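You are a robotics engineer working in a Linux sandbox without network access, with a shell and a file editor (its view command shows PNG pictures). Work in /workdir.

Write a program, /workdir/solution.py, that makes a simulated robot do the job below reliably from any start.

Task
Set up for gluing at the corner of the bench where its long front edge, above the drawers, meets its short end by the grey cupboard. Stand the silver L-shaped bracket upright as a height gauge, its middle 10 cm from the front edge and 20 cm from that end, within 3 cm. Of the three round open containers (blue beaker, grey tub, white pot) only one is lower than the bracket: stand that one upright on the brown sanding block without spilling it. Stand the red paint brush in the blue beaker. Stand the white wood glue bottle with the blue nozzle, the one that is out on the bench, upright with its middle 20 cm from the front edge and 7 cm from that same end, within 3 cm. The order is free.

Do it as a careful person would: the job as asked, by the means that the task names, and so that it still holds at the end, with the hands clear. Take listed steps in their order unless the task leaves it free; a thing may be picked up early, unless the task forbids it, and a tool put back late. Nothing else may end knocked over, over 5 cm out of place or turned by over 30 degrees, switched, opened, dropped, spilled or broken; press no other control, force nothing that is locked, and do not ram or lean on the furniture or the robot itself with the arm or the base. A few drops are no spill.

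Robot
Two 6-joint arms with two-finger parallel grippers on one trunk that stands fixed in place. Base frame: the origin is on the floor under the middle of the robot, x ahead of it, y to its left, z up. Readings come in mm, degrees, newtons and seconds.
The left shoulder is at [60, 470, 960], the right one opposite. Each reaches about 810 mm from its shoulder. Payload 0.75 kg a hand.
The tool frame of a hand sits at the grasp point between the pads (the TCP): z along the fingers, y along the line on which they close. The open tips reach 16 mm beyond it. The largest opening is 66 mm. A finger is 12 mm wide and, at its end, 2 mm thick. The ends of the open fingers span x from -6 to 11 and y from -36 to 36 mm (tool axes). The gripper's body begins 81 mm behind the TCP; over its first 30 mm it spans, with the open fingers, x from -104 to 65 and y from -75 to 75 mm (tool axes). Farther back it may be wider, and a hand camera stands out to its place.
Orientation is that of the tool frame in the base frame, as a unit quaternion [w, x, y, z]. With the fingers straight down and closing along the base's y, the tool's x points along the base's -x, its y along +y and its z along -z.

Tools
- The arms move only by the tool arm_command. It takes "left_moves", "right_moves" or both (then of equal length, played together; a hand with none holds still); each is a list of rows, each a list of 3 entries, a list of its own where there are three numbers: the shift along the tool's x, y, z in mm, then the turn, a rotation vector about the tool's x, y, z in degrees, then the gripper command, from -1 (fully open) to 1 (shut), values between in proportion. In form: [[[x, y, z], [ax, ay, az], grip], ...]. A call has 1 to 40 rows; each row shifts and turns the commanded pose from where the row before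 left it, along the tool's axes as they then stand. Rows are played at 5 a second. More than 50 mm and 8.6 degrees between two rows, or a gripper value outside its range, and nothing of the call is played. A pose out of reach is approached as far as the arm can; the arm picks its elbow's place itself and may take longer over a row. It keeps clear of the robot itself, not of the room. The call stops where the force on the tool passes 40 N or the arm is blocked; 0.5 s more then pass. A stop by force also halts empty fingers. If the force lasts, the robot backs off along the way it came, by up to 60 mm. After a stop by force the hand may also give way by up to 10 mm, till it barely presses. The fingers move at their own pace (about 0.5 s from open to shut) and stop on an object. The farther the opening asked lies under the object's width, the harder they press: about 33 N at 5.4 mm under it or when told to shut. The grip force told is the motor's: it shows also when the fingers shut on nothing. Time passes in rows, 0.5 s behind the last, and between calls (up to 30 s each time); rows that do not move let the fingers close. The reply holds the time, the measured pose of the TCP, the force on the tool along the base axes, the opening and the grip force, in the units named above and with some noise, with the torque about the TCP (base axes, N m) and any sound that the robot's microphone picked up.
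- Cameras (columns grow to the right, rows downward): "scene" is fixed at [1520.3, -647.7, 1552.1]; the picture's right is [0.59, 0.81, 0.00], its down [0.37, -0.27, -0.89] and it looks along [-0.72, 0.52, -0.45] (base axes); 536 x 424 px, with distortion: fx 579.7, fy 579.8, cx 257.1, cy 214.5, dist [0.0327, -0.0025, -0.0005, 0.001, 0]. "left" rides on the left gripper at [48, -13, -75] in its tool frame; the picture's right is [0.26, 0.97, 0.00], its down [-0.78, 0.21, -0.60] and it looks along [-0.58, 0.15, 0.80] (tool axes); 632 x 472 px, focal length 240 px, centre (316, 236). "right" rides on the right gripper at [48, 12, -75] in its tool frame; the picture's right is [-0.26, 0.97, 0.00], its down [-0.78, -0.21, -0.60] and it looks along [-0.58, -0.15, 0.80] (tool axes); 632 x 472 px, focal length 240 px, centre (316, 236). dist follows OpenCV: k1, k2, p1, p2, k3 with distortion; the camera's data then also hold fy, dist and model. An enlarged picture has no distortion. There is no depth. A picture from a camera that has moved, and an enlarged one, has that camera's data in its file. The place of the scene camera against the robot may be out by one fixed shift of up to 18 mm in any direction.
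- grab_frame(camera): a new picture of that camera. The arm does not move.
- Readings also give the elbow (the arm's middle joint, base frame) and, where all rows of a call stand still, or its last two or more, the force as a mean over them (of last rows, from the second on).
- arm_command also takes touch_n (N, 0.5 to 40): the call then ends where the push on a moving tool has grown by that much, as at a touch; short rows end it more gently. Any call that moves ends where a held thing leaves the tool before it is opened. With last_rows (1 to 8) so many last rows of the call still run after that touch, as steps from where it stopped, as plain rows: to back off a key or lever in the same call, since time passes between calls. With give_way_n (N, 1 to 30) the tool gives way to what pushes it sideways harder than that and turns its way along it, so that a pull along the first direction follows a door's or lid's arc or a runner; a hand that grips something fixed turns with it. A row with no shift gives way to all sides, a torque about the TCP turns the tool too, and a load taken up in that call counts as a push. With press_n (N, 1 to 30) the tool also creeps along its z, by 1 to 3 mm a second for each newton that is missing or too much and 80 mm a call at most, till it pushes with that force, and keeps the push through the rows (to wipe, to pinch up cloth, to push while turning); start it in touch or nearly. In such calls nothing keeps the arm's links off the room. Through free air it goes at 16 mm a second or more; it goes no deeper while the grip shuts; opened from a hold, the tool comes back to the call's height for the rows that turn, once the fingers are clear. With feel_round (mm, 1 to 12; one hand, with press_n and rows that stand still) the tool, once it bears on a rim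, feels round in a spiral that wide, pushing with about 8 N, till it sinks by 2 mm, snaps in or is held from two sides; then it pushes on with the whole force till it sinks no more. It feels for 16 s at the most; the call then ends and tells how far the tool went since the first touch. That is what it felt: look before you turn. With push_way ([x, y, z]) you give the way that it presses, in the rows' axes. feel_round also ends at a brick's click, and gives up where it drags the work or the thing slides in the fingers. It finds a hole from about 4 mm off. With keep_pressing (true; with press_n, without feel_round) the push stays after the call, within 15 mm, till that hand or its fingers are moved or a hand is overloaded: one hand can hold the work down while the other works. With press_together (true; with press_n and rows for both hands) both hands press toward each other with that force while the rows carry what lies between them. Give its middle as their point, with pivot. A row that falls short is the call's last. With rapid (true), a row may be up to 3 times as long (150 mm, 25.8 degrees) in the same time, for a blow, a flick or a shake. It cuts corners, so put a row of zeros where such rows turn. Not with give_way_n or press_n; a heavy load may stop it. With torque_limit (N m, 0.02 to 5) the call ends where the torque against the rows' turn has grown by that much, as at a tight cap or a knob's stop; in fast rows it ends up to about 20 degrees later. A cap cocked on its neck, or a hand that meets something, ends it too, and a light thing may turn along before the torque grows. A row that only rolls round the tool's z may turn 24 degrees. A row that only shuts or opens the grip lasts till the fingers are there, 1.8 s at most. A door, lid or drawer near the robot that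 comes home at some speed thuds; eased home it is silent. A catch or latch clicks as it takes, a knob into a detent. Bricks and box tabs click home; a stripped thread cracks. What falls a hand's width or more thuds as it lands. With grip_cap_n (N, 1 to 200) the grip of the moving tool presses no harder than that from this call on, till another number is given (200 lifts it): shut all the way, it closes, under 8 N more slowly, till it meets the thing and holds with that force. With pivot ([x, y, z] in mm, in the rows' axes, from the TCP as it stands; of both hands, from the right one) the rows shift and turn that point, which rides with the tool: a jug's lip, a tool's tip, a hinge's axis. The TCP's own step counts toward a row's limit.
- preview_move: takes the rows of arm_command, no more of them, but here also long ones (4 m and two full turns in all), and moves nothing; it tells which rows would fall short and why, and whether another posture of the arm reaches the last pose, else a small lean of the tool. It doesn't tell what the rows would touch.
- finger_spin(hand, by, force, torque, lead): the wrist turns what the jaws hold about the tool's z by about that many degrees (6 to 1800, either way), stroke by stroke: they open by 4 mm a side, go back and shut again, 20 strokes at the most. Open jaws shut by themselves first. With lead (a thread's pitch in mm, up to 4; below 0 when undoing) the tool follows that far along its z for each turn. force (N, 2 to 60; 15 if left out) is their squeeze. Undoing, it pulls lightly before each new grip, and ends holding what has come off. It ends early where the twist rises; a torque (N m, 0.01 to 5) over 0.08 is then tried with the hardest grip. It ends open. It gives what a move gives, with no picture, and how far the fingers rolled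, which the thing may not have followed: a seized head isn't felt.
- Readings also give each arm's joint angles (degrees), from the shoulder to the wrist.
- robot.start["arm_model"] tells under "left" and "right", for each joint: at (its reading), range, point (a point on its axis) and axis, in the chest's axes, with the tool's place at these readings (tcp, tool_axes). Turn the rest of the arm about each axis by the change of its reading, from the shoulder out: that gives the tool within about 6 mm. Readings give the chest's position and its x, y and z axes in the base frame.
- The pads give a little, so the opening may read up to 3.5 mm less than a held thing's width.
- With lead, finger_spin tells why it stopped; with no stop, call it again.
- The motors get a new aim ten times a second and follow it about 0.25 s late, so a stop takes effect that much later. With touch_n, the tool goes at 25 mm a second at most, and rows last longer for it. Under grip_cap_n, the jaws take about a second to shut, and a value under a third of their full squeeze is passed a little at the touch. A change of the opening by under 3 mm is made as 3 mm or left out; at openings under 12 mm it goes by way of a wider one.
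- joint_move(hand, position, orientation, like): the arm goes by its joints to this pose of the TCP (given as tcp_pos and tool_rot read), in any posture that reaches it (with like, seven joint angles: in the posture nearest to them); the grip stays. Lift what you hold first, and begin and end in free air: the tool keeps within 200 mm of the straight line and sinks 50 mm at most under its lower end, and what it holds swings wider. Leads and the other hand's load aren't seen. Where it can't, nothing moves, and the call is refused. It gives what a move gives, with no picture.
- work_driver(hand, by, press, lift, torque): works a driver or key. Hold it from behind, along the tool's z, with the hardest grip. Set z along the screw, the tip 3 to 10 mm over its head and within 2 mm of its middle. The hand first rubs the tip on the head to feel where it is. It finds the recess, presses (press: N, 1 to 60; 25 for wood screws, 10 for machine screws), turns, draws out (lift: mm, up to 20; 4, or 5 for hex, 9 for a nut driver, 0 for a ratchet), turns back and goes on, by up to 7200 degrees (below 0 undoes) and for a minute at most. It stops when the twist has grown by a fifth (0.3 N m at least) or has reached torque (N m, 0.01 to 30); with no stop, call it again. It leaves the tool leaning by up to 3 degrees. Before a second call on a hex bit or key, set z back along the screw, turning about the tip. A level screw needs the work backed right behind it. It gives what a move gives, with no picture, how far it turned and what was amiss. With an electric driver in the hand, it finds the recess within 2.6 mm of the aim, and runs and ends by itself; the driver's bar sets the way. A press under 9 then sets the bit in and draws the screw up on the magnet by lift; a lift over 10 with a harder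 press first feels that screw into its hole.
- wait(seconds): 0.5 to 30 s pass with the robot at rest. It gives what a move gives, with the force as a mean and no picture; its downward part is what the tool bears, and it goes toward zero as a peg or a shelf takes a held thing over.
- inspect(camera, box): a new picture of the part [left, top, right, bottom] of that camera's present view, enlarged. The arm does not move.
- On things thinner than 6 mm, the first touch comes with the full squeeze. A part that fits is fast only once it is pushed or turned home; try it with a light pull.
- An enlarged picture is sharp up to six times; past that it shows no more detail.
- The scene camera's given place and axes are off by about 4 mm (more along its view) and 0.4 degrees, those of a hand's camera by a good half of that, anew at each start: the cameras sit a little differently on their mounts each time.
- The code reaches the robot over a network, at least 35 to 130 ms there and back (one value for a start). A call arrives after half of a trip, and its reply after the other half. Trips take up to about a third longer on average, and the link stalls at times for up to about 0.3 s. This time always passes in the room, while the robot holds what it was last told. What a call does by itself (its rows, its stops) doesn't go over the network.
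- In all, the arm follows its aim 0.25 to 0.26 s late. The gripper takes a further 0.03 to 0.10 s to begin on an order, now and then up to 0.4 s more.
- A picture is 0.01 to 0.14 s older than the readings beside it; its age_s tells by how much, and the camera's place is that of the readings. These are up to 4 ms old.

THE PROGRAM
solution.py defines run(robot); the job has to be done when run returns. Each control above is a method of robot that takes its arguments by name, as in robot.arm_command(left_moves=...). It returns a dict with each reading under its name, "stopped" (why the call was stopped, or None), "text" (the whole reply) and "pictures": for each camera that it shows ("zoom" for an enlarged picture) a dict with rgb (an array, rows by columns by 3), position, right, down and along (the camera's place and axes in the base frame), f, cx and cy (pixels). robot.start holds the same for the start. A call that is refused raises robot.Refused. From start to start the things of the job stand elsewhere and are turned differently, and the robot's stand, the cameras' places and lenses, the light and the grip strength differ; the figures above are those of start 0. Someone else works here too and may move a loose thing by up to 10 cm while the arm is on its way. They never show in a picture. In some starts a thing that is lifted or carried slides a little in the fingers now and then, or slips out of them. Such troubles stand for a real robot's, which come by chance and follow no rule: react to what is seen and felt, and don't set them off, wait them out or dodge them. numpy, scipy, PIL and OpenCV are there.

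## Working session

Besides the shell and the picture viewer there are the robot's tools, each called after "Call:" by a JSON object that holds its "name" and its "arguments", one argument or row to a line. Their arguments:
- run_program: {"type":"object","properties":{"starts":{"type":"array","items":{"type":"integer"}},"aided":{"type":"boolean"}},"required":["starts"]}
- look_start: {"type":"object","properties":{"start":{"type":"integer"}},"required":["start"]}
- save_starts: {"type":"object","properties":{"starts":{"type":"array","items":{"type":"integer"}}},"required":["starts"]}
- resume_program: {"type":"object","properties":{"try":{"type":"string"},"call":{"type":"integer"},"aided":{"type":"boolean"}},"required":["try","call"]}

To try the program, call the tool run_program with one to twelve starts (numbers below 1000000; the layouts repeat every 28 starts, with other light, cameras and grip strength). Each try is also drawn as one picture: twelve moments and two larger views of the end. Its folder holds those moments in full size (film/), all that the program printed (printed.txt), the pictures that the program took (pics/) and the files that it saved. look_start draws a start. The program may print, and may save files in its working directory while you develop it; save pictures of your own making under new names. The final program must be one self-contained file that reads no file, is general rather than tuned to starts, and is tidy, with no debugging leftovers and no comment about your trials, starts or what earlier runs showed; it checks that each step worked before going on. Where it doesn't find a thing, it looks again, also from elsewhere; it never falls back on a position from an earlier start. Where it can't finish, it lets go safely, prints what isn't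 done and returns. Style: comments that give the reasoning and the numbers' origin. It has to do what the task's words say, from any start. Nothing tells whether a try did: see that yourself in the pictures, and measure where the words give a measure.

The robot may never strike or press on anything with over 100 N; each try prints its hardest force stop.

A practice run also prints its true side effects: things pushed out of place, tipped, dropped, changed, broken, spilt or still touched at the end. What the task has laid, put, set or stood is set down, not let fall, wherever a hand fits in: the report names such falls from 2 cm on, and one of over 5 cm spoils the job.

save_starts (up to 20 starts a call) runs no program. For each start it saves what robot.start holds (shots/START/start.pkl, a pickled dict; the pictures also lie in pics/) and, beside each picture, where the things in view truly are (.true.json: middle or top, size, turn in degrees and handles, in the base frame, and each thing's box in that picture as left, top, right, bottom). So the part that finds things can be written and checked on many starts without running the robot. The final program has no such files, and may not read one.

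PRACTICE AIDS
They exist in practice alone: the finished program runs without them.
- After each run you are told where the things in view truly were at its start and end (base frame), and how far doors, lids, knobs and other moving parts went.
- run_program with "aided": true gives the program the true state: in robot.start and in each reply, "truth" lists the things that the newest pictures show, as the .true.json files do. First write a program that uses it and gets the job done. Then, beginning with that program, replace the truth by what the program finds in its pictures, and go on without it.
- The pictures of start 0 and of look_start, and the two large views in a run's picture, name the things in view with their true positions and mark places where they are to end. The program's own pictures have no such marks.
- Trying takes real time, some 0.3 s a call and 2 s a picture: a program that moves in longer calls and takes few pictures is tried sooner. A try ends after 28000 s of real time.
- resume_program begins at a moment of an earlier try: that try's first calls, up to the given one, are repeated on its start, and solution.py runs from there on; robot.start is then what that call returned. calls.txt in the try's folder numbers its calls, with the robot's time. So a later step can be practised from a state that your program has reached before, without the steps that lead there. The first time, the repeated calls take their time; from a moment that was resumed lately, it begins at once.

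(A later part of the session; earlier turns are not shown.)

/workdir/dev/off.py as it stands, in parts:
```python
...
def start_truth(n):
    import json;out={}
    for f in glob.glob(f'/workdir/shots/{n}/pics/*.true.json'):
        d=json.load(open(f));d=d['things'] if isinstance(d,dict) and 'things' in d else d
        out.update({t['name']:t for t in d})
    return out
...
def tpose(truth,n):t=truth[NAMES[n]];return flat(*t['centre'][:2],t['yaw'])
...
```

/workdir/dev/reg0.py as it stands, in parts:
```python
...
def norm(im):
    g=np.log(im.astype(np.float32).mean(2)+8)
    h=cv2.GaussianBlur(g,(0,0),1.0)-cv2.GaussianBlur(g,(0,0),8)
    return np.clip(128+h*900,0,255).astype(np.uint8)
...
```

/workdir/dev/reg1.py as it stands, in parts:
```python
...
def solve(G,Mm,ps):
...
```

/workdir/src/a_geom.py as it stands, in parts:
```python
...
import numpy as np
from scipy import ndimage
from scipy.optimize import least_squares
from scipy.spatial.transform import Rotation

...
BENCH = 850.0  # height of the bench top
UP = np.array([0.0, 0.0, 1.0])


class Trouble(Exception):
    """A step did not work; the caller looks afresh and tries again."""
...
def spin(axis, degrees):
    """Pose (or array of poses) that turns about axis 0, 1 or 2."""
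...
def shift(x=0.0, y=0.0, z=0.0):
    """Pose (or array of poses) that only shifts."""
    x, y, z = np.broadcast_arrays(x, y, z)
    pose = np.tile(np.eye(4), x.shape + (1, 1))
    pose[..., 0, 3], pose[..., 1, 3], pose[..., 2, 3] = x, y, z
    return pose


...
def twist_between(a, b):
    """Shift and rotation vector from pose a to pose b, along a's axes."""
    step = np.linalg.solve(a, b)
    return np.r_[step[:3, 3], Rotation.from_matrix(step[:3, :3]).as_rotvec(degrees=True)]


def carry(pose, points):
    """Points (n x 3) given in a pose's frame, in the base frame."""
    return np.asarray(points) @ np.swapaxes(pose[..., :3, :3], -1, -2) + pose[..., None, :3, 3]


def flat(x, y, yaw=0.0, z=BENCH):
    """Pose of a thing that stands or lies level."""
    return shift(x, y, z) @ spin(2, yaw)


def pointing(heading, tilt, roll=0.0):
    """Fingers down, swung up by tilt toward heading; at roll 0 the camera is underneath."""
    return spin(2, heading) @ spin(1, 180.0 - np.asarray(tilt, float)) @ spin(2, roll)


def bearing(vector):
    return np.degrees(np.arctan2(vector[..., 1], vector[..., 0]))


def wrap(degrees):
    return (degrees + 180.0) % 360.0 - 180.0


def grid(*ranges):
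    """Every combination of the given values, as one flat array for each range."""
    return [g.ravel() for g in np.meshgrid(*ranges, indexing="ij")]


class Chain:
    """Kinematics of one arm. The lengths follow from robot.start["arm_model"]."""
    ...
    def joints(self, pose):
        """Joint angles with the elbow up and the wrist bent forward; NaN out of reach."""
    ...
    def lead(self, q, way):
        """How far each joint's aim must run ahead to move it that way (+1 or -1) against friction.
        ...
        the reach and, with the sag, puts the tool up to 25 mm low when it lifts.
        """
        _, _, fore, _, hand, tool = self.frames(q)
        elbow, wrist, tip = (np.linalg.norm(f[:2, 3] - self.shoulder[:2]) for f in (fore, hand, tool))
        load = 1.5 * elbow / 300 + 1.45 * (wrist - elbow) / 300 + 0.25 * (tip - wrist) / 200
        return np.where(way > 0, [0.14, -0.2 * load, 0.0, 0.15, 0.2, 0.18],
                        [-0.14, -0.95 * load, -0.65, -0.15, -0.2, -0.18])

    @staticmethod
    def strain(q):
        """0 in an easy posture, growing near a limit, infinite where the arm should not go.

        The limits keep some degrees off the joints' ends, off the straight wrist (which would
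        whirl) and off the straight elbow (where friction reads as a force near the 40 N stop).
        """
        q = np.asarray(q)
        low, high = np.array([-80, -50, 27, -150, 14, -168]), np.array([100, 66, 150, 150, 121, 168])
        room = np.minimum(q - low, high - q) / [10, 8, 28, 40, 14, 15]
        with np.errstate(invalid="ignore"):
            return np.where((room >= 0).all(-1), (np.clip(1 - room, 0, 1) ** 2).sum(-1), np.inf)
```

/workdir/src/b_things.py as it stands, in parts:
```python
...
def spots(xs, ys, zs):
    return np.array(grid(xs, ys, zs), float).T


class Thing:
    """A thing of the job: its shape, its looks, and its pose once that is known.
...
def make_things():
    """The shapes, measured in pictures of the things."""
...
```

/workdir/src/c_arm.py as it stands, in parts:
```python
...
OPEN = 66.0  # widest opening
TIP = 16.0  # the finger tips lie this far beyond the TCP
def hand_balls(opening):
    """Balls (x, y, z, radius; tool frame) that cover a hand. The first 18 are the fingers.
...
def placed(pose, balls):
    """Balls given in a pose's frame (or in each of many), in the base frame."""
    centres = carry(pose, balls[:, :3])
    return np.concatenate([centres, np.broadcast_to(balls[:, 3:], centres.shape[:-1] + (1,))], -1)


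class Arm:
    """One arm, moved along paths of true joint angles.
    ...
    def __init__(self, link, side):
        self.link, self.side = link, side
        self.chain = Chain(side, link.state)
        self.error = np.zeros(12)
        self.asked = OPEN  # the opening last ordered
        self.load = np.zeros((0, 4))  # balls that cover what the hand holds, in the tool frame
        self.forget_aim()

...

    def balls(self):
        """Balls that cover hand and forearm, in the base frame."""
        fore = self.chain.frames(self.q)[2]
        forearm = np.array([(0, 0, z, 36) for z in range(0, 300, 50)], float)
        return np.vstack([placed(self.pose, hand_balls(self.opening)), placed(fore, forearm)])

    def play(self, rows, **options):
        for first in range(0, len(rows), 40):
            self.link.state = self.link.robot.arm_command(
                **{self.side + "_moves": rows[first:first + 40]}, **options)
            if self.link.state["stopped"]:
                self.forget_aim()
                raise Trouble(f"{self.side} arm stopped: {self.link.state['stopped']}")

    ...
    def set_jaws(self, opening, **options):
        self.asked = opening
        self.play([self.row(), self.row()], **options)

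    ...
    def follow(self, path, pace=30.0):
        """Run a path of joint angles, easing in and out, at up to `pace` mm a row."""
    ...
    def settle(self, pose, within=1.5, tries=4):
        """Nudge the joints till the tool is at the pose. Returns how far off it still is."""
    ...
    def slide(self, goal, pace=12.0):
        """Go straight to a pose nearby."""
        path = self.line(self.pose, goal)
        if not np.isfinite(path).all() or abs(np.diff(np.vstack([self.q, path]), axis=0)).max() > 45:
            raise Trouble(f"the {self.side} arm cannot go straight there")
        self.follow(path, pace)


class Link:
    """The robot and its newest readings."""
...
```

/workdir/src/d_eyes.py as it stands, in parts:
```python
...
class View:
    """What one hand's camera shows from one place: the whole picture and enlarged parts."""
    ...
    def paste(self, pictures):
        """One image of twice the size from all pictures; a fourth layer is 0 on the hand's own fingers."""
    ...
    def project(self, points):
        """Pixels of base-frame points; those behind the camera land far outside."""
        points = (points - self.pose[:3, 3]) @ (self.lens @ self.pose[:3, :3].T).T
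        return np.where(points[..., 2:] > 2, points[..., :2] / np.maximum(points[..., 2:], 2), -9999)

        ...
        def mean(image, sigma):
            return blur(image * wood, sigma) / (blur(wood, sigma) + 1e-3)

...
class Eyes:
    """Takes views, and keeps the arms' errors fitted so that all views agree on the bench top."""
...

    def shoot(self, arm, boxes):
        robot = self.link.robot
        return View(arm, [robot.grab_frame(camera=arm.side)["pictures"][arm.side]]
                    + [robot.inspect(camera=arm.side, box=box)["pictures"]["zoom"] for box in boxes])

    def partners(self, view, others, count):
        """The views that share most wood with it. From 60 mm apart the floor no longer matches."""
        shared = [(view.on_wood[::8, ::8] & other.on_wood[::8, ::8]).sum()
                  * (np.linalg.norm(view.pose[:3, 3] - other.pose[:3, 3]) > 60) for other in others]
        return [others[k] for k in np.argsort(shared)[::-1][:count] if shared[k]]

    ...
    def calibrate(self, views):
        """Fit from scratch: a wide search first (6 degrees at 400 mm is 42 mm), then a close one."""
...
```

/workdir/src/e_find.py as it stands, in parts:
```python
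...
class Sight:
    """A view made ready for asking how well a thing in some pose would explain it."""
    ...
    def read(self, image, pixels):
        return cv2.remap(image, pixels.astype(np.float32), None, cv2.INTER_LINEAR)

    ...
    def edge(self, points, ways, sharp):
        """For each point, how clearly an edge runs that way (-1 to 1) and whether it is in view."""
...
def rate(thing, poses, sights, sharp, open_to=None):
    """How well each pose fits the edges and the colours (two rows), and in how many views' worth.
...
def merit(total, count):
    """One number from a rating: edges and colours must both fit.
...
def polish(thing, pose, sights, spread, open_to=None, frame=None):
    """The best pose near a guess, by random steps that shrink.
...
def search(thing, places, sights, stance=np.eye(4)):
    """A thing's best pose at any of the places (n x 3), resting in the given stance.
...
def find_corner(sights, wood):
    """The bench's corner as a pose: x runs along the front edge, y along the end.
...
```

```bash
cd /workdir && python3 - <<'EOF'
s=open('/workdir/src/a_geom.py').read()
a=s.index("    @staticmethod\n    def strain")
s=s[:a]+'''    @staticmethod
    def strain(q):
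        """0 in an easy posture, 1 at a limit, and huge beyond one or out of reach.

        The limits keep some degrees off the joints' ends, off the straight wrist (which would
        whirl) and off the straight elbow (where friction reads as a force near the 40 N stop).
        """
        low, high = np.array([-80, -50, 27, -150, 14, -168]), np.array([100, 66, 150, 150, 121, 168])
        room = np.nan_to_num(np.minimum(q - low, high - q) / [10, 8, 28, 40, 14, 15], nan=-5)
        return (np.maximum(1 - room, 0) ** 2).sum(-1) + NEVER * (room < 0).any(-1)
'''
s=s.replace('''UP = np.array([0.0, 0.0, 1.0])
''','''NEVER = 100.0  # a cost from which on a choice is ruled out
''')
s=s.replace("from scipy import ndimage\nfrom scipy.optimize import least_squares\n","")
open('/workdir/src/a_geom.py','w').write(s)

s=open('/workdir/src/c_arm.py').read()
s=s.replace('''        self.load = np.zeros((0, 4))  # balls that cover what the hand holds, in the tool frame
''','''        self.held, self.grip = None, None  # the thing in the hand, and its pose in the tool frame
        self.wood = None  # the bench's colour in this hand's camera
''')
a=s.index("    def balls(self):");b=s.index("    def play(")
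s=s[:a]+'''    def balls(self, q=None, opening=None):
        """Balls that cover hand and forearm in the base frame: as they stand, or in other postures."""
        frames = self.chain.frames(self.q if q is None else q)
        forearm = np.array([(0, 0, z, 36) for z in range(50, 300, 50)], float)
        return np.concatenate([placed(frames[-1], hand_balls(self.opening if opening is None else opening)),
                               placed(frames[2], forearm)], -2)

'''+s[b:]
open('/workdir/src/c_arm.py','w').write(s)
EOF
cat > src/f_plan.py <<'EOF'


# ---------------------------------------------------------------- planning

BACK = 70.0  # a hand comes and leaves straight along its fingers over this length
LIFT = 20.0  # things travel this low where they can, so that one which slips hardly falls


def apart(a, b):
    """For each ball of a (... x n x 4), its distance from the nearest ball of b (m x 4)."""
    square = (a[..., :3] ** 2).sum(-1)[..., None] + (b[:, :3] ** 2).sum(-1) - 2 * a[..., :3] @ b[:, :3].T
    return (np.sqrt(np.maximum(square, 0)) - b[:, 3]).min(-1) - a[..., 3]


class Planner:
    """Rates postures by reach and by room, and finds ways between them."""

    def __init__(self, arms, things):
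        self.arms, self.things = arms, things

    def room(self, arm, q, opening, load=None, spare=None, alone=False):
        """How far an arm keeps from everything else, in each of the postures q (n x 6).

        load is a thing with its pose in the tool frame. The thing `spare` may come between
        the fingers. With `alone` the other arm is taken to be out of the way.
        """
        balls = arm.balls(q, opening)
        body = np.arange(18, balls.shape[1])
        if load:
            balls = np.concatenate([balls, placed(arm.chain.tool(q) @ load[1], load[0].balls())], 1)
        is_body = np.isin(np.arange(balls.shape[1]), body)
        room = balls[..., 2] - balls[..., 3] - BENCH + 12 * ~is_body  # fingers and load may touch the bench
        for thing in self.things.values():
            if thing.pose is not None and thing is not arm.held and not (load and thing is load[0]):
                gap = thing.gap(balls[..., :3]) - balls[..., 3]
                room = np.minimum(room, np.where(is_body | (thing is not spare), gap, 99))
        if not alone:
            room = np.minimum(room, apart(balls, self.arms[arm is self.arms[0]].balls()))
        return room.min(1)

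    def cost(self, arm, poses, opening, least=3.0, **options):
        """What speaks against each tool pose: strained joints, and less than 20 mm of room."""
        q = arm.chain.joints(poses).reshape(-1, 6)
        cost = Chain.strain(q)
        able = np.flatnonzero(cost < NEVER)
        for part in np.array_split(able, len(able) // 1000 + 1) if len(able) else ():
            room = self.room(arm, q[part], opening, **options)
            cost[part] += (np.maximum(20 - room, 0) / 10) ** 2 + NEVER * (room < least)
        return cost.reshape(poses.shape[:-2])

    def cost_in(self, arm, poses, opening, **options):
        """The same for the straight way in to each pose, or out of it."""
        return np.max([self.cost(arm, poses @ shift(z=-back), opening, **options) for back in (0, 30, BACK)], axis=0)

    def route(self, arm, start, goal, spread, joints=lambda points: points, extra=None):
        """A smooth path of joint angles between two points of any space that `joints` maps to them.

        It is a Bezier curve whose three inner control points are found by random steps.
        `extra` adds a cost for each pose of the held thing.
        """
        load = (arm.held, arm.grip) if arm.held else None
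        random = np.random.default_rng(int(arm.link.state["clock"]))

        def curves(bends, count):
            t = np.linspace(0, 1, count)[:, None]
            weights = np.hstack([4 * t * (1 - t) ** 3, 6 * t**2 * (1 - t) ** 2, 4 * t**3 * (1 - t)])
            q = joints(start + t * (goal - start) + weights @ bends)
            known = np.nan_to_num(q)
            return q, known, self.room(arm, known.reshape(-1, 6), arm.opening, load).reshape(q.shape[:-1])

        best = np.zeros((3, len(start)))
        for _ in range(3):
            for scale in (1, 1, 0.6, 0.4, 0.25, 0.15):
                steps = random.normal(size=(60, 3, len(start))) + random.normal(size=(60, 1, len(start)))
                bends = best + scale * spread * steps * random.random((60, 1, 1))
                bends[0] = best
                q, known, room = curves(bends, 26)
                tools = arm.chain.tool(known)
                cost = (np.minimum(Chain.strain(q), 10) + (np.maximum(30 - room, 0) / 12) ** 2 + 30 * (room < 6)
                        + (extra(tools @ arm.grip) if extra else 0)).mean(1)
                cost += (np.diff(known, axis=1) ** 2).sum((1, 2)) ** 0.5 / 20
                best = bends[cost.argmin()]
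                if cost.argmin() == 0 and room[0].min() > 30 and np.isfinite(q[0]).all() and not extra:
                    break
            q, _, room = curves(best, 100)
            # Near its ends a path cannot have more room than the ends themselves.
            t = np.linspace(0, 1, 100)
            need = np.minimum(8, np.minimum(room[0] + 15 * t, room[-1] + 15 * (1 - t)) - 2)
            if np.isfinite(q).all() and abs(np.diff(q, axis=0)).max() < 12 and (room >= need).all():
                return q
        raise Trouble(f"no free way for the {arm.side} arm")
EOF
cat > src/g_scene.py <<'EOF'


# ---------------------------------------------------------------- keeping track

# Tool poses (x, y, z, heading, tilt, roll) for looking round. They were chosen to show the
# corner from all sides and to bend every joint differently, which the calibration needs.
# All keep the hand 35 mm above the tallest thing. Each arm waits and watches at its last.
SURVEY = {
    "left": [(630, 310, 1120, -70, 50, 90), (530, 330, 1085, -90, 10, 40), (370, 10, 1090, 10, 50, 190),
             (410, 100, 1115, 30, 60, -170), (350, 170, 1090, -90, 20, -130), (540, 220, 1110, -70, 70, -120),
             (500, 400, 1190, -70, 60, -160)],
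    "right": [(460, -50, 1110, -20, 60, -200), (580, -170, 1110, 80, 50, 40), (410, -100, 1090, 70, 10, 80),
              (570, -450, 1290, 40, 60, 160), (550, -330, 1140, 80, 60, -140)],
}
TILES = [158, 150, 474, 386], [20, 0, 336, 236], [296, 0, 612, 236]  # the picture's parts beside the fingers


class Moved(Trouble):
    """A thing was not where it had been seen, and has been found nearby."""


class Scene:
    """Where the bench and the things are."""

    def __init__(self, link, arms, things):
        self.arms, self.things = arms, things
        self.eyes = Eyes(link, arms)
        self.bench = None

    def unhidden(self, thing, pose, sights):
        """For each sight, which of the thing's points no other thing and no arm hides."""
        groups = [thing.edges[:, :3], *thing.patches.values()]
        points = carry(pose, np.vstack(groups))
        result = []
        for sight in sights:
            rays = sight.eye - points
            lengths = np.linalg.norm(rays, axis=1, keepdims=True)
            probes = points + np.minimum(np.arange(4, 260, 5.0)[:, None, None] / lengths, 1) * rays
            gaps = [apart(np.pad(probes, ((0, 0), (0, 0), (0, 1))), sight.view.other_arm) - 2] + [
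                other.gap(probes) for other in self.things.values() if other is not thing and other.pose is not None]
            result.append(np.split(np.min(gaps, axis=(0, 1)) > 0, np.cumsum([len(g) for g in groups])[:-1]))
        return result

    def refit(self, thing, pose, sights, spread, frame=None):
        """The best pose near a guess, its merit there, and in how many views' worth it was seen."""
        open_to = self.unhidden(thing, pose, sights)
        pose = polish(thing, pose, sights, np.array(spread, float), open_to, frame)
        total, count = rate(thing, pose[None], sights, True, open_to)
        log('   fit', thing.name, (total / (count + 1e-9)).ravel().round(2), count.ravel().round(2))
        return pose, merit(total, count + 1e-9 - 0.3)[0], count.min()

    def seek(self, thing, sights, near=None):
        """Search the bench, or 130 mm round a place, for a thing. Sets its pose, or None."""
        places = carry(self.bench, spots(np.arange(0, 680, 5), np.arange(0, 540, 5), [0]))
        if near is not None:
            places = places[np.linalg.norm(places[:, :2] - near[:2], axis=1) < 130]
        block = self.things["block"]
        if thing.name == "pot" and block.pose is not None:
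            places[block.gap(places + (0, 0, 15)) < -8, 2] += 30
        thing.pose = None
        pose, quality, seen = self.refit(thing, search(thing, places, sights), sights, (2, 2, 0, 0, 0, 2 * bool(thing.period)))
        if quality > SURE and seen > 0.5:
            thing.pose = pose

    def find_all(self, views):
        """Find whatever is not in a hand, in views from all round."""
        sights = [Sight(view) for view in views]
        if self.bench is None:
            self.bench = find_corner(sights, self.eyes.wood)
        loose = [thing for thing in self.things.values() if all(arm.held is not thing for arm in self.arms)]
        for thing in loose:
            if thing.pose is not None:
                pose, quality, seen = self.refit(thing, thing.pose, sights, self.freedom(thing))
                thing.pose = pose if quality > SURE and seen > 0.5 else None
        for thing in loose:
            if thing.pose is None:
                self.seek(thing, sights)

    @staticmethod
    def freedom(thing):
        """How a thing at rest may differ from what is believed: on the level, unless it leans."""
        if 0.2 < abs(thing.pose[2, 0]) and thing.name == "brush":
            return 4, 4, 4, 20, 8, 8
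        return 3, 3, 0, 0, 0, 2 * bool(thing.period)

    def look(self, focus):
        """Look with both hands, closely at one thing, and check every thing that is in sight."""
        for arm in self.arms:
            if arm.held:
                arm.held.pose = arm.pose @ arm.grip
        sights = [Sight(self.eyes.shoot(arm, at=carry(focus.pose, focus.balls()[:, :3]).mean(0))) for arm in self.arms]
        for arm in self.arms:
            if arm.held:
                self.check_hold(arm, sights)
        moved = []
        for thing in self.things.values():
            if thing.pose is None or any(arm.held is thing for arm in self.arms):
                continue
            before = thing.pose
            pose, quality, seen = self.refit(thing, before, sights, self.freedom(thing))
            if seen < 0.4:
                continue
            if quality < SURE:
                self.seek(thing, sights, before[:3, 3])
                if thing.pose is None:
                    thing.pose = before
                    raise Trouble(f"the {thing.name} is no longer seen in its place")
            elif thing is focus or np.linalg.norm(pose[:3, 3] - before[:3, 3]) > 5:
                thing.pose = pose
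            if thing is focus: log('   focus moved by', twist_between(before, thing.pose).round(1))
            if np.linalg.norm(thing.pose[:3, 3] - before[:3, 3]) > 10:
                moved.append(thing.name)
        if moved:
            raise Moved(f"the {' and the '.join(moved)} has moved")

    def check_hold(self, arm, sights):
        """Measure how a thing sits in the fingers; it may have turned or slid."""
        thing, pivot = arm.held, arm.held.pose.copy()
        pivot[:3, 3] = arm.pose[:3, 3]
        pose, quality, seen = self.refit(thing, thing.pose, sights, (3, 3, 3, 7, 7, 7 * bool(thing.period)), pivot)
        log('   in hand', twist_between(thing.pose, pose).round(1), 'gap', thing.gap(pivot[:3, 3], pose))
        if seen < 0.3:
            return
        if quality < SURE or thing.gap(arm.pose[:3, 3] + 8 * arm.pose[:3, 2], pose) > 10:
            raise Trouble(f"the {thing.name} is not in the hand as it should be")
        thing.pose, arm.grip = pose, np.linalg.solve(arm.pose, pose)
EOF
cat > src/h_job.py <<'EOF'


# ---------------------------------------------------------------- the job

def grips_on(thing):
    """Ways to grip a thing: tool poses in its frame, the opening to come with, and a cost each.

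    The far places are in reach only with the fingers tilted forward, and the camera goes
    underneath, because the box across from it stands out twice as far.
    """
    if thing.name == "bracket":  # by the upright plate: on its faces, or else on its edges
        heading, tilt = grid([90, -90, 0, 180], [35, 45, 55, 65])
        on_edges = heading % 180 == 0
        return (shift(-28.7, 0, 42) @ pointing(heading, tilt) @ shift(z=-9),
                np.where(on_edges, 62, 30), EDGE * on_edges + ((tilt - 50) / 30) ** 2)
    if thing.name == "pot":  # from outside and low down, where it tapers to less than the opening
        heading, tilt = grid(np.arange(0, 360, 10), [40, 47, 54])
        return shift(z=13) @ pointing(heading, tilt) @ shift(z=-9), np.full(len(tilt), OPEN), ((tilt - 50) / 20) ** 2
    if thing.name == "bottle":  # by the cap, which suits every heading and lets it hang upright
        heading, tilt = grid(np.arange(0, 360, 10), [50, 60, 70, 80])
        return shift(z=143) @ pointing(heading, tilt) @ shift(z=-7), np.full(len(tilt), 54), ((tilt - 70) / 30) ** 2
    # The lying brush, across its handle. The lowest corner of the tips just meets the bench.
    at, turn, sideways, pitch = grid([-62, -44, -24], [0, 180], np.arange(-40, 41, 5), np.arange(-50, 51, 10))
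    width = np.interp(at, [-62, -44, -24], [24.5, 21, 16])
    tools = shift(at) @ spin(2, turn) @ spin(0, sideways) @ spin(1, 180 + pitch)
    tips = tools[:, 2, :3]
    low = 6 * abs(tips[:, 0]) + (width / 2 + 1) * abs(tips[:, 1])
    return shift(z=low) @ tools @ shift(z=-TIP), width + 18, (sideways / 18) ** 2 + (pitch / 70) ** 2 + ((at + 24) / 60) ** 2


def grips_in_air():
    """Ways to take the brush's handle from the other hand, across its width or its thickness."""
    at, round_, angle, roll = grid([-70, -55, -24], [0, 90, 180, 270], [50, 65, 80, 95], [0, 180])
    tools = shift(at, 0, 6.5) @ spin(0, round_) @ spin(1, 90 + angle) @ spin(2, roll) @ shift(z=-6)
    return tools, np.where(round_ % 180, 36, 46), ((at + 62) / 40) ** 2


class Job:
    def __init__(self, robot):
        self.link = Link(robot)
        self.arms = self.left, self.right = Arm(self.link, "left"), Arm(self.link, "right")
        self.things = {thing.name: thing for thing in make_things()}
        self.scene = Scene(self.link, self.arms, self.things)
        self.plan = Planner(self.arms, self.things)

    # ---- moving and looking

    def travel(self, arm, pose, extra=None):
        goal = arm.chain.joints(pose)
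        path = self.plan.route(arm, arm.q, goal, np.array([12, 15, 20, 20, 20, 25.0]), extra=extra)
        arm.follow(path, 22 if arm.held else 40)

    def rest(self, arm):
        x, y, z, *turn = SURVEY[arm.side][-1]
        pose = shift(x, y, z) @ pointing(*turn)
        if abs(arm.q - arm.chain.joints(pose)).max() > 5:
            self.travel(arm, pose)

    def survey(self):
        """Look from all round, and find everything afresh."""
        first = self.scene.bench is None
        if first:  # nothing is known yet: stay above the tallest thing, the 176 mm bottle
            self.things["unknown"] = Thing("unknown", 0, [(0, 0, 90, 2000, 2000, 90, 0)], [np.zeros((0, 6))], {})
            self.things["unknown"].pose = flat(0, 0)
            self.rest(self.right)
        views = []
        for arm in self.arms:
            for x, y, z, *turn in [] if arm.held else SURVEY[arm.side]:
                self.travel(arm, shift(x, y, z) @ pointing(*turn))
                views.append(self.scene.eyes.shoot(arm, TILES))
        if first:
            del self.things["unknown"]
            self.scene.eyes.calibrate(views)
        self.scene.find_all(views)

    # ---- taking and leaving

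    def best_grip(self, arm, thing, grips, later=None):
        """The cheapest grip that is in reach and has room; `later` rates a grip for what follows."""
        tools, openings, costs = grips
        costs = costs.astype(float)
        for opening in np.unique(openings):
            these = openings == opening
            costs[these] += self.plan.cost_in(arm, thing.pose @ tools[these], opening, spare=thing)
        order = [k for k in np.argsort(costs) if costs[k] < NEVER]
        best = NEVER, None, None
        for k in order[:40]:
            if costs[k] < best[0]:
                cost = costs[k] + (later(tools[k], openings[k]) if later else 0)
                best = min(best, (cost, tools[k], openings[k]), key=lambda choice: choice[0])
        return best

    def take(self, arm, thing, grips, later=None):
        """Go in and grip, looking again on the way in case the thing has been moved."""
        cost, grip, opening = self.best_grip(arm, thing, grips, later)
        if grip is None:
            raise Trouble(f"no way to grip the {thing.name}")
        log('grip', thing.name, arm.side, round(cost, 2), opening, arm.chain.joints(thing.pose @ grip).round(), grip[:3, 1:].round(2).tolist())
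        arm.set_jaws(opening)
        self.travel(arm, thing.pose @ grip @ shift(z=-BACK))
        for back, within in ((BACK, 4), (28, 1.0), (0, 1.5)):
            goal = thing.pose @ grip @ shift(z=-back)
            if back < BACK:
                arm.slide(goal, 10 if back else 6)
            log('  settle', back, arm.settle(goal, within, 1 if back == 0 else 4))
            tool = thing.pose @ grip
            self.scene.look(thing)
            if thing.period != 360:  # gripped on its axis: its turn does not matter
                grip = np.linalg.solve(thing.pose, shift(*(thing.pose @ grip - tool)[:3, 3]) @ tool)
        arm.set_jaws(0, grip_cap_n=GRIP[thing.name])
        log('  closed', arm.opening, self.link.state[arm.side + '_finger_force'], twist_between(thing.pose @ grip, arm.pose).round(1))
        arm.held, arm.grip, arm.opened = thing, np.linalg.solve(arm.pose, thing.pose), opening

    def lift(self, arm):
        goal = shift(z=LIFT) @ arm.pose
        arm.slide(goal, 6)
        arm.settle(goal, 5, 2)
        self.scene.look(arm.held)
        if carry(arm.held.pose, arm.held.balls()[:, :3])[:, 2].max() < BENCH + 5:
            raise Trouble(f"the {arm.held.name} did not come along")

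    def let_go(self, arm):
        """Open, and leave along the fingers."""
        arm.held = None
        arm.set_jaws(arm.opened)
        arm.slide(arm.pose @ shift(z=-BACK), 10)

    def rate_places(self, arm, thing, places, grip, opening):
        """The cost of standing a thing at each of the places, with the tool at `grip` in its frame."""
        poses, costs = places
        load = thing, np.linalg.inv(grip)
        return (costs + self.plan.cost(arm, shift(z=LIFT) @ poses @ grip, opening, load=load)
                + self.plan.cost_in(arm, poses @ grip, opening, spare=thing))

    def carry_to(self, arm, pose):
        """Bring the held thing, upright and as low as may be, to LIFT above a pose."""
        now, grip = arm.held.pose, np.linalg.inv(arm.grip)
        start = np.r_[now[:3, 3], bearing(now[:3, 0])]
        goal = np.r_[pose[:3, 3] + (0, 0, LIFT), start[3] + wrap(bearing(pose[:3, 0]) - start[3])]
        arm.follow(self.plan.route(
            arm, start, goal, np.array([60, 60, 40, 20.0]),
            lambda p: arm.chain.joints(flat(p[..., 0], p[..., 1], p[..., 3], p[..., 2]) @ grip), self.risk), 18)

    def risk(self, poses):
        """The cost of a held thing being high, scraping, or out over the bench's edge."""
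        v, u, height = np.moveaxis(carry(np.linalg.inv(self.scene.bench), poses[..., :3, 3]), -1, 0)
        return (np.maximum(height - LIFT, 0) / 40 + (np.maximum(LIFT - height, 0) / 4) ** 2
                + (np.maximum(45 - np.minimum(u, v), 0) / 15) ** 2)

    def move(self, thing, places):
        """Take an upright thing to the best of the places that `places()` lists."""
        arm = self.left
        self.rest(self.right)
        if arm.held is not thing:
            self.take(arm, thing, grips_on(thing), lambda *how: self.rate_places(arm, thing, places(), *how).min())
            self.lift(arm)
        options = places()
        costs = self.rate_places(arm, thing, options, np.linalg.inv(arm.grip), arm.opened)
        if costs.min() >= NEVER:
            raise Trouble(f"no room to stand the {thing.name}")
        log('place', thing.name, costs.min().round(2))
        self.carry_to(arm, options[0][costs.argmin()])
        self.scene.look(self.things["block"] if thing.name == "pot" else thing)
        goal = places()[0][costs.argmin()] @ np.linalg.inv(arm.grip)
        arm.settle(shift(z=12) @ goal, 2)
        arm.slide(shift(z=-4) @ goal, 4)  # the soft joints make this a light touch
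        log('  down', twist_between(flat(*goal[:2, 3], 0, goal[2, 3]), flat(*arm.pose[:2, 3], 0, arm.pose[2, 3]))[:3].round(1), self.link.state[arm.side + '_force'])
        now = arm.pose @ arm.grip
        thing.pose = flat(*now[:2, 3], bearing(now[:3, 0]), options[0][0, 2, 3])
        self.let_go(arm)
        self.scene.look(thing)

    def on_bench(self, from_front, from_end):
        """Poses round a place on the bench; a third of the 30 mm allowed may be spent on room."""
        du, dv, yaw = grid([0, -8, 8], [0, -8, 8], np.arange(0, 360, 15))
        return self.scene.bench @ shift(from_end + dv, from_front + du) @ spin(2, yaw), (du**2 + dv**2) / 100

    def on_block(self):
        yaw = np.arange(0, 360, 10)
        return flat(*self.things["block"].pose[:2, 3], yaw, BENCH + 30), np.zeros(len(yaw))

    # ---- the brush

    def in_beaker(self):
        """Poses of the brush in the beaker, bristles down: upright, leaning on the rim, and a cost.

        It should lean away from the bottle's way, toward the front and the far end.
        """
        turn, side = grid(np.arange(0, 360, 15), [-1, 1])
        foot = flat(*self.things["beaker"].pose[:2, 3], turn, BENCH + 4)
        upright, leaning = (foot @ spin(1, 90 + lean) @ shift(-88, 0, -6.5) for lean in (0 * side, LEAN * side))
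        way = (leaning - upright)[:, :3, 0] @ self.scene.bench[:3, :3] / np.sin(np.radians(LEAN))
        return upright, leaning, 1 + way @ (0.8, -0.6, 0)

    def rate_dips(self, arm, grip, opening):
        upright, leaning, costs = self.in_beaker()
        brush = self.things["brush"]
        return (costs + self.plan.cost(arm, shift(z=100) @ upright @ grip, opening, load=(brush, np.linalg.inv(grip)), alone=True)
                + self.plan.cost(arm, upright @ grip, opening, spare=brush, alone=True)
                + self.plan.cost_in(arm, leaning @ grip, opening, spare=brush, alone=True))

    def hand_over(self, giver, taker):
        """Meet low over the bench, with the brush turned so that the other hand's grip suits the beaker."""
        brush = giver.held
        tools, openings, costs = grips_in_air()
        own = placed(np.linalg.inv(giver.grip), hand_balls(giver.opened))
        for k, (tool, opening) in enumerate(zip(tools, openings)):
            gap = apart(placed(tool @ shift(z=[0, -20, -45]), hand_balls(opening)), own).min()
            costs[k] += (max(20 - gap, 0) / 10) ** 2 + (self.rate_dips(taker, tool, opening).min() if gap > 5 else NEVER)
        good = np.argsort(costs)[:16]
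        v, u, z, *turn = grid([130, 210, 290], [70, 140], [90, 130, 170], range(0, 360, 30), [0, 30, 60, 90], range(0, 360, 30))
        shows = self.scene.bench @ shift(v, u, z) @ pointing(*turn)
        total = self.plan.cost_in(giver, shows, giver.opened, load=(brush, giver.grip), least=15, alone=True) + z / 100
        shows, total = shows[total < 5], total[total < 5]
        total = total + np.min([costs[k] + self.plan.cost_in(
            taker, shows @ giver.grip @ tools[k], openings[k], spare=brush, least=10, alone=True) for k in good], axis=0)
        if not (total < NEVER).any():
            raise Trouble("no place to hand the brush over")
        log('handover', total.min().round(2), np.linalg.solve(self.scene.bench, shows[total.argmin()])[:3, 3], giver.chain.joints(shows[total.argmin()]).round())
        self.travel(giver, shows[total.argmin()], self.risk)
        giver.settle(shows[total.argmin()], 4, 2)
        self.scene.look(brush)
        self.take(taker, brush, (tools, openings, costs))
        self.let_go(giver)
        self.scene.look(brush)

    def stand_brush(self):
        brush = self.things["brush"]
        if not any(arm.held for arm in self.arms):
            arm = min(self.arms, key=lambda arm: self.best_grip(arm, brush, grips_on(brush))[0])
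            self.rest(self.arms[arm is self.left])
            self.take(arm, brush, grips_on(brush))
            self.lift(arm)
        arm, other = self.arms if self.left.held else self.arms[::-1]
        if self.rate_dips(arm, np.linalg.inv(arm.grip), arm.opened).min() > 6:
            self.hand_over(arm, other)
            arm, other = other, arm
        self.rest(other)
        costs = self.rate_dips(arm, np.linalg.inv(arm.grip), arm.opened)
        if costs.min() >= NEVER:
            raise Trouble("no room to bring the brush into the beaker")
        log('dip', arm.side, costs.min().round(2))

        def tool(stage, above=0.0):
            return shift(z=above) @ self.in_beaker()[stage][costs.argmin()] @ np.linalg.inv(arm.grip)

        self.travel(arm, tool(0, 100), self.risk)
        arm.settle(tool(0, 100), 3)
        self.scene.look(self.things["beaker"])
        arm.settle(tool(0, 88), 2)
        arm.slide(tool(0, 6), 9)
        arm.slide(tool(1, 4), 6)
        arm.slide(tool(1, -3), 4)
        log('  down', twist_between(tool(1), arm.pose).round(1), self.link.state[arm.side + '_force'])
        brush.pose = arm.pose @ arm.grip
        self.let_go(arm)
        self.scene.look(brush)

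    def steps(self):
        things = self.things
        return {"bracket": lambda: self.move(things["bracket"], lambda: self.on_bench(100, 200)),
                "pot": lambda: self.move(things["pot"], self.on_block),
                "brush": self.stand_brush,
                "bottle": lambda: self.move(things["bottle"], lambda: self.on_bench(200, 70))}


EDGE, LEAN, SURE = 2.0, 14.0, 0.2
GRIP = {"bracket": 200, "pot": 20, "bottle": 200, "brush": 200}
EOF
cat > dev/run_dev.py <<'EOF'

import pickle,traceback,time
np.set_printoptions(suppress=True,linewidth=200)
LOG=open('log.txt','w')
class Rec:
    def __init__(s,robot):s.robot=robot;s.start=robot.start;s.Refused=robot.Refused;s.calls=[];s.truth={};s.clock=0
    def __getattr__(s,name):
        def call(**k):
            r=getattr(s.robot,name)(**k);s.clock=r.get('clock',s.clock)
            s.calls.append((name,k,{a:b for a,b in r.items() if a!='pictures'}))
            if r.get('stopped'):log('STOP',r['stopped'],'|',r['text'][-300:])
            for t in r.get('truth') or ():
                if 'centre' in t:s.truth[t['name']]=t
            return r
        return call
REC=None
def log(*a):
    print(len(REC.calls),'%.0fs'%REC.clock,*a,file=LOG,flush=True)
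def tell(job):
    for t in job.things.values():log('  ',t.name,None if t.pose is None else (t.pose[:3,3].round(),round(bearing(t.pose[:3,0])),t.pose[2,:3].round(2)))
def run(robot):
    global REC
    REC=Rec(robot);job=Job(REC)
    try:
        job.survey();tell(job)
        for name,step in job.steps().items():
            for k in range(3):
                log('STEP',name)
                try:step();break
                except Moved as e:
                    log('MOVED',e)
                    for a in job.arms:
                        if not a.held:a.slide(a.pose@shift(z=-40))
        tell(job)
    except Exception as e:
        log(traceback.format_exc());print(repr(e))
    pickle.dump(({a:b for a,b in robot.start.items() if a!='pictures'},REC.calls),open('calls.pkl','wb'))
EOF
python3 - <<'EOF'
s=open('/workdir/src/d_eyes.py').read()
a=s.index("    def shoot(");b=s.index("    def partners(")
s=s[:a]+'''    def shoot(self, arm, boxes=(), at=None):
        """A view from a hand, with some boxes enlarged, or the part round a base-frame point."""
        robot = self.link.robot
        pictures = [robot.grab_frame(camera=arm.side)["pictures"][arm.side]]
        view = View(arm, pictures)
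        if at is not None:
            size = np.array(pictures[0]["rgb"].shape[1::-1]) // 2
            middle = view.project(at) / 2
            corner = np.clip(middle - size / 2, 0, size).astype(int)
            boxes = [[*corner.tolist(), *(corner + size).tolist()]] if (abs(middle - size) < size).all() else []
        if boxes:
            view.paste(pictures + [robot.inspect(camera=arm.side, box=box)["pictures"]["zoom"] for box in boxes])
        view.other_arm = self.arms[arm is self.arms[0]].balls()
        return view

'''+s[b:]
open('/workdir/src/d_eyes.py','w').write(s)
EOF
cat > build.sh <<'EOF'
cd /workdir; cat src/*.py dev/run_dev.py > solution.py
EOF
sh build.sh
cat > dev/fake.py <<'EOF'
# kinematic stand-in robot + truth scene: exercises the planning without the simulator
exec(open('/workdir/dev/off.py').read().split("if __name__")[0])
import traceback
VERB=os.environ.get('V')
def log(*a):
    if VERB:print(*a)
    if a[0] in('grip','place','handover','dip'):OUT.append('%s %s'%(a[0] if a[0]!='grip' else a[1][:3]+a[2][0],[x for x in a if isinstance(x,(float,np.floating))][0]))
class Fake:
    def __init__(s,n):
        s.start=pickle.load(open(f'/workdir/shots/{n}/start.pkl','rb'));s.state=dict(s.start);s.state['stopped']=None;s.arms={}
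    def arm_command(s,**k):
        for side,arm in s.arms.items():
            if side+'_moves' in k:
                rows=k[side+'_moves'];q=arm.aim-arm.lead(arm.aim,arm.way);q=arm.aim-arm.lead(q,arm.way);s.state=dict(s.state);s.state['clock']+=.5+len(rows)/5
                s.state[side+'_joint angles']=np.insert(q,2,0);s.state[side+'_tcp_pos']=arm.chain.tool(q)[:3,3];s.state[side+'_grip_width']=max(arm.asked,15)
        return s.state
for n in map(int,sys.argv[1:]):
    OUT=[];r=Fake(n);job=Job(r);r.arms={a.side:a for a in job.arms};tr=start_truth(n);t0=time.time()
    c=np.array(tr['workbench top']['top'][:2]);job.scene.bench=flat(*c,-45)@shift(-900,-400)
    for t in job.things.values():t.pose=job.scene.bench@shift(319,218) if t.name=='tub' else tpose(tr,t.name)
    def look(f):
        for a in job.arms:
            if a.held:a.held.pose=a.pose@a.grip
    job.scene.look=look
    try:
        for a in job.arms[::-1]:job.rest(a)
        for name,step in job.steps().items():step()
    except Trouble as e:OUT.append('!! '+str(e))
    print(n,'%.0fs cpu %.0f'%(r.state['clock'],time.time()-t0),' | '.join(OUT),flush=True)
EOF
export OMP_NUM_THREADS=1 OPENBLAS_NUM_THREADS=1; V=1 python3 dev/fake.py 0
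```

```text
grip bracket left 0.03 30 [ 29.  34.  83.  46.  31. -65.] [[1.0, 0.0, -28.7], [0.0, -0.71, 6.36], [0.0, -0.71, 48.36]]
  settle 70.0 9.500734789170232e-05
  settle 28 2.9197302420557426e-05
  settle 0 3.217083451852533e-06
  closed 15 0.0 [-0.  0. -0. -0. -0.  0.]
place bracket 0.0
  down [-0.  0. -4.] [-0.9, 0.0, -0.1]
grip pot left 2.44 66.0 [  31.   29.  100.   65.   43. -105.] [[-0.64, 0.56, -5.04], [0.77, 0.47, -4.23], [0.0, -0.68, 19.14]]
  settle 70.0 0.0012910566463586192
  settle 28 1.4387861560874477e-05
  settle 0 5.862911746989148e-06
  closed 15 0.0 [-0.  0. -0. -0. -0.  0.]
place pot 2.29
  down [-0.  0. -4.] [-0.9, 0.0, -0.1]
0 61s cpu 2 bral 0.03 | place 0.0 | potl 2.44 | place 2.29 | !! no way to grip the brush
```

```bash
cd /workdir && python3 - <<'EOF'
s=open('/workdir/src/h_job.py').read()
s=s.replace("grid([-62, -44, -24], [0, 180], np.arange(-40, 41, 5), np.arange(-50, 51, 10))","grid([-62, -44, -24, 30], [0, 180], np.arange(-45, 46, 5), np.arange(-60, 61, 10))").replace("np.interp(at, [-62, -44, -24], [24.5, 21, 16])","np.interp(at, [-62, -44, -24, 30], [24.5, 21, 16, 41])")
s=s.replace("((at + 24) / 60) ** 2","((at + 10) / 60) ** 2")
s=s.replace("grip[:3, 1:].round(2).tolist())","grip[:3, 1:].round(2).tolist(), 'at %.0f side %.0f pitch %.0f' % (grip[0, 3] + 16 * grip[0, 2], np.degrees(np.arcsin(abs(grip[2, 1]))), np.degrees(np.arcsin(grip[0, 2]))))")
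open('/workdir/src/h_job.py','w').write(s)
s=open('/workdir/dev/fake.py').read()
s=s.replace("if isinstance(x,(float,np.floating))][0]))","if isinstance(x,(float,np.floating))][0])+(' '+a[-1] if a[1]=='brush' else ' E' if a[1]=='bracket' and a[0]=='grip' and a[4]>40 else ''))")
open('/workdir/dev/fake.py','w').write(s)
EOF
export OMP_NUM_THREADS=1 OPENBLAS_NUM_THREADS=1; (python3 dev/fake.py $(seq 0 13) > /tmp/a.txt 2>&1 & python3 dev/fake.py $(seq 14 27) > /tmp/b.txt 2>&1; wait); cat /tmp/a.txt /tmp/b.txt | sed 's/place/pl/g; s/handover/ho/; s/ | /|/g'
```

```text
0 168s cpu 6 bral 0.03|pl 0.0|potl 2.44|pl 2.29|brur 1.3 at 30 side 0 pitch -40|ho 1.06|brul 0.16 at -68 side 90 pitch 10|dip 0.08|botl 0.0|pl 0.0
1 177s cpu 6 bral 0.22|pl 0.0|potl 2.3|pl 2.16|brur 0.71 at -24 side 0 pitch -20|ho 0.95|brul 0.05 at -68 side 90 pitch 10|dip 0.01|botl 0.0|pl 0.0
2 144s cpu 4 bral 0.85|pl 0.0|potl 2.52|pl 2.38|brur 3.07 at -24 side 20 pitch 10|dip 0.28|botl 0.0|pl 0.0
3 197s cpu 6 bral 0.09|pl 0.0|potl 2.31|pl 2.17|brur 4.1 at -24 side 25 pitch -20|ho 0.97|brul 0.07 at -68 side 90 pitch 10|dip 0.03|botl 0.0|pl 0.0
4 86s cpu 3 bral 0.25|pl 0.0|potl 2.31|pl 2.16|brur 1.15 at -24 side 0 pitch 50|!! no pl to hand the brush over
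5 162s cpu 6 bral 0.25|pl 0.0|potl 2.32|pl 2.17|brur 1.3 at 30 side 0 pitch -40|ho 0.94|brul 0.04 at -51 side 0 pitch 25|dip 0.01|botl 0.0|pl 0.0
6 183s cpu 6 bral 0.03|pl 0.0|potl 2.41|pl 2.27|brur 0.91 at -24 side 0 pitch -40|ho 0.99|brul 0.05 at -66 side 90 pitch 25|dip 0.01|botl 0.0|pl 0.0
7 119s cpu 6 bral 0.17|pl 0.0|potl 2.3|pl 2.15|brur 1.59 at -24 side 10 pitch -20|ho 1.05|brul 0.15 at -68 side 90 pitch 10|dip 0.11|!! no free way for the left arm
8 148s cpu 6 bral 0.03|pl 0.0|potl 2.32|pl 2.18|brur 0.78 at -24 side 0 pitch -30|ho 0.94|brul 0.04 at -51 side 90 pitch 25|dip 0.01|botl 0.01|pl 0.0
9 111s cpu 5 bral 1.25|pl 0.68|potl 2.46|pl 2.31|brur 1.11 at -24 side 0 pitch -40|ho 1.39|brul 0.44 at -68 side 90 pitch 10|dip 0.14|!! no free way for the left arm
10 165s cpu 5 bral 0.32|pl 0.0|potl 2.35|pl 2.21|brur 0.69 at -24 side 0 pitch 20|ho 1.5|brul 0.35 at -68 side 0 pitch 10|dip 0.01|botl 0.0|pl 0.0
11 142s cpu 5 bral 0.71|pl 0.68|potl 2.34|pl 2.2|brur 0.79 at -24 side 0 pitch -30|ho 1.01|brul 0.11 at -71 side 90 pitch -5|dip 0.07|botl 0.0|pl 0.0
12 172s cpu 6 bral 0.03|pl 0.0|potl 2.32|pl 2.18|brur 0.78 at -24 side 0 pitch -30|ho 0.95|brul 0.05 at -68 side 90 pitch 10|dip 0.01|botl 0.0|pl 0.0
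13 175s cpu 5 bral 0.03|pl 0.0|potl 2.43|pl 2.28|brur 0.89 at -24 side 0 pitch -30|ho 1.07|brul 0.17 at -68 side 90 pitch 10|dip 0.13|botl 0.0|pl 0.0
14 27s cpu 2 bral 0.03|pl 0.0|!! no free way for the left arm
15 89s cpu 3 bral 0.24|pl 0.0|potl 2.53|pl 2.39|brur 1.8 at -24 side 10 pitch 40|!! no pl to hand the brush over
16 56s cpu 3 bral 0.03|pl 0.0|potl 2.31|pl 2.16|!! no free way for the left arm
17 166s cpu 6 bral 0.03|pl 0.0|potl 2.54|pl 2.39|brur 0.78 at -24 side 0 pitch -30|ho 0.94|brul 0.04 at -51 side 90 pitch 25|dip 0.01|botl 0.0|pl 0.0
18 159s cpu 5 bral 0.62|pl 0.33|potl 2.3|pl 2.15|brur 0.93 at -24 side 0 pitch 40|ho 4.24|brul 5.1 at -71 side 0 pitch -5|dip 0.69|botl 0.0|pl 0.0
19 168s cpu 6 bral 0.67|pl 0.33|potl 2.43|pl 2.28|brur 2.07 at 30 side 10 pitch -40|ho 1.34|brul 0.04 at -53 side 0 pitch 10|dip 0.01|botl 0.0|pl 0.0
20 167s cpu 6 bral 0.28|pl 0.0|potl 2.32|pl 2.18|brur 0.69 at -24 side 0 pitch -10|ho 1.04|brul 0.14 at -68 side 90 pitch 10|dip 0.1|botl 0.0|pl 0.0
21 160s cpu 7 bral 0.03|pl 0.0|potl 2.55|pl 2.4|brur 1.3 at 30 side 0 pitch -40|ho 0.94|brul 0.04 at -53 side 90 pitch 10|dip 0.01|botl 0.0|pl 0.0
22 127s cpu 6 bral 0.03|pl 0.0|potl 2.3|pl 2.15|brur 2.92 at -24 side 20 pitch 20|ho 1.35|brul 1.04 at -64 side 90 pitch 40|dip 0.14|!! no free way for the left arm
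23 173s cpu 7 bral 0.37|pl 0.0|potl 2.31|pl 2.17|brur 1.07 at -24 side 5 pitch 30|ho 2.41|brul 2.35 at -68 side 0 pitch 10|dip 0.08|botl 0.0|pl 0.0
24 173s cpu 5 bral 0.5|pl 0.0|potl 2.3|pl 2.15|brur 0.69 at -24 side 0 pitch -20|ho 0.95|brul 0.05 at -68 side 90 pitch 10|dip 0.01|botl 0.0|pl 0.0
25 171s cpu 6 bral 0.05|pl 0.02|potl 2.53|pl 2.39|brur 3.82 at 30 side 20 pitch -30|ho 0.94|brul 0.04 at -53 side 90 pitch 10|dip 0.01|botl 0.0|pl 0.0
26 157s cpu 4 bral 0.25|pl 0.0|potl 2.3|pl 2.16|brur 0.67 at -24 side 0 pitch 10|dip 0.33|botl 0.0|pl 0.0
27 155s cpu 5 bral 0.43|pl 0.17|potl 2.55|pl 2.4|brur 0.91 at -24 side 0 pitch -40|ho 0.95|brul 0.05 at -66 side 0 pitch 25|dip 0.01|botl 0.0|pl 0.0
```

```bash
cd /workdir && sh build.sh
```

```text
(no output)
```

Call:
{"name": "run_program", "arguments": {
  "starts": [1],
  "aided": true
}}

```text
start 1: the program ran to its end; ended at 157 s after 118 calls; force stops 0; side effects: none; picture: runs/010_start1/film.png
truly, at the start (base frame, mm): angle bracket middle [508.0, 230.0, 880.0], turned -46.0 degrees; workbench top top [1168.0, -317.0, 850.0], turned -135.0 degrees; glue pot middle [438.0, 139.0, 870.0], turned 51.0 degrees; sanding block middle [307.0, 48.0, 865.0], turned 58.0 degrees; paint brush middle [577.0, -170.0, 857.0], turned 170.0 degrees; water beaker middle [614.0, 89.0, 890.0], turned 25.0 degrees; glue bottle middle [605.0, 217.0, 937.0], turned 65.0 degrees; glue tub middle [629.0, -35.0, 893.0], turned -135.0 degrees; drawer box right wheel middle [416.0, 506.0, 842.0], turned to 0.0 degrees (shut 0.0, open 360.0)
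truly, at the end (base frame, mm): angle bracket middle [463.0, -35.0, 880.0], turned -166.0 degrees; glue pot middle [438.0, 139.0, 870.0], turned 51.0 degrees; sanding block middle [307.0, 48.0, 865.0], turned 58.0 degrees; paint brush middle [577.0, -170.0, 857.0], turned 170.0 degrees; water beaker middle [614.0, 89.0, 890.0], turned 25.0 degrees; glue bottle middle [605.0, 217.0, 937.0], turned 65.0 degrees; glue tub middle [629.0, -35.0, 893.0], turned -135.0 degrees; cam bolt middle [805.0, 0.0, 874.0], turned -44.0 degrees; rubber mallet middle [776.0, 252.0, 879.0], turned -45.0 degrees; bolted drawer front middle [899.0, -98.0, 856.0], turned -44.0 degrees
truly, parts that move: drawer box right wheel turns from 0 (shut) to 360 (open) degrees: 0 at the start, 0 to 0 on the way, 0 at the end; mirror panel turns from 0 (shut) to 50 (open) degrees: 0 at the start, 0 to 0 on the way, 0 at the end; left bench drawer slides from 0 (shut) to 380 (open) mm: 0 at the start, 0 to 0 on the way, 0 at the end
Trouble('the pot is no longer seen in its place')
```

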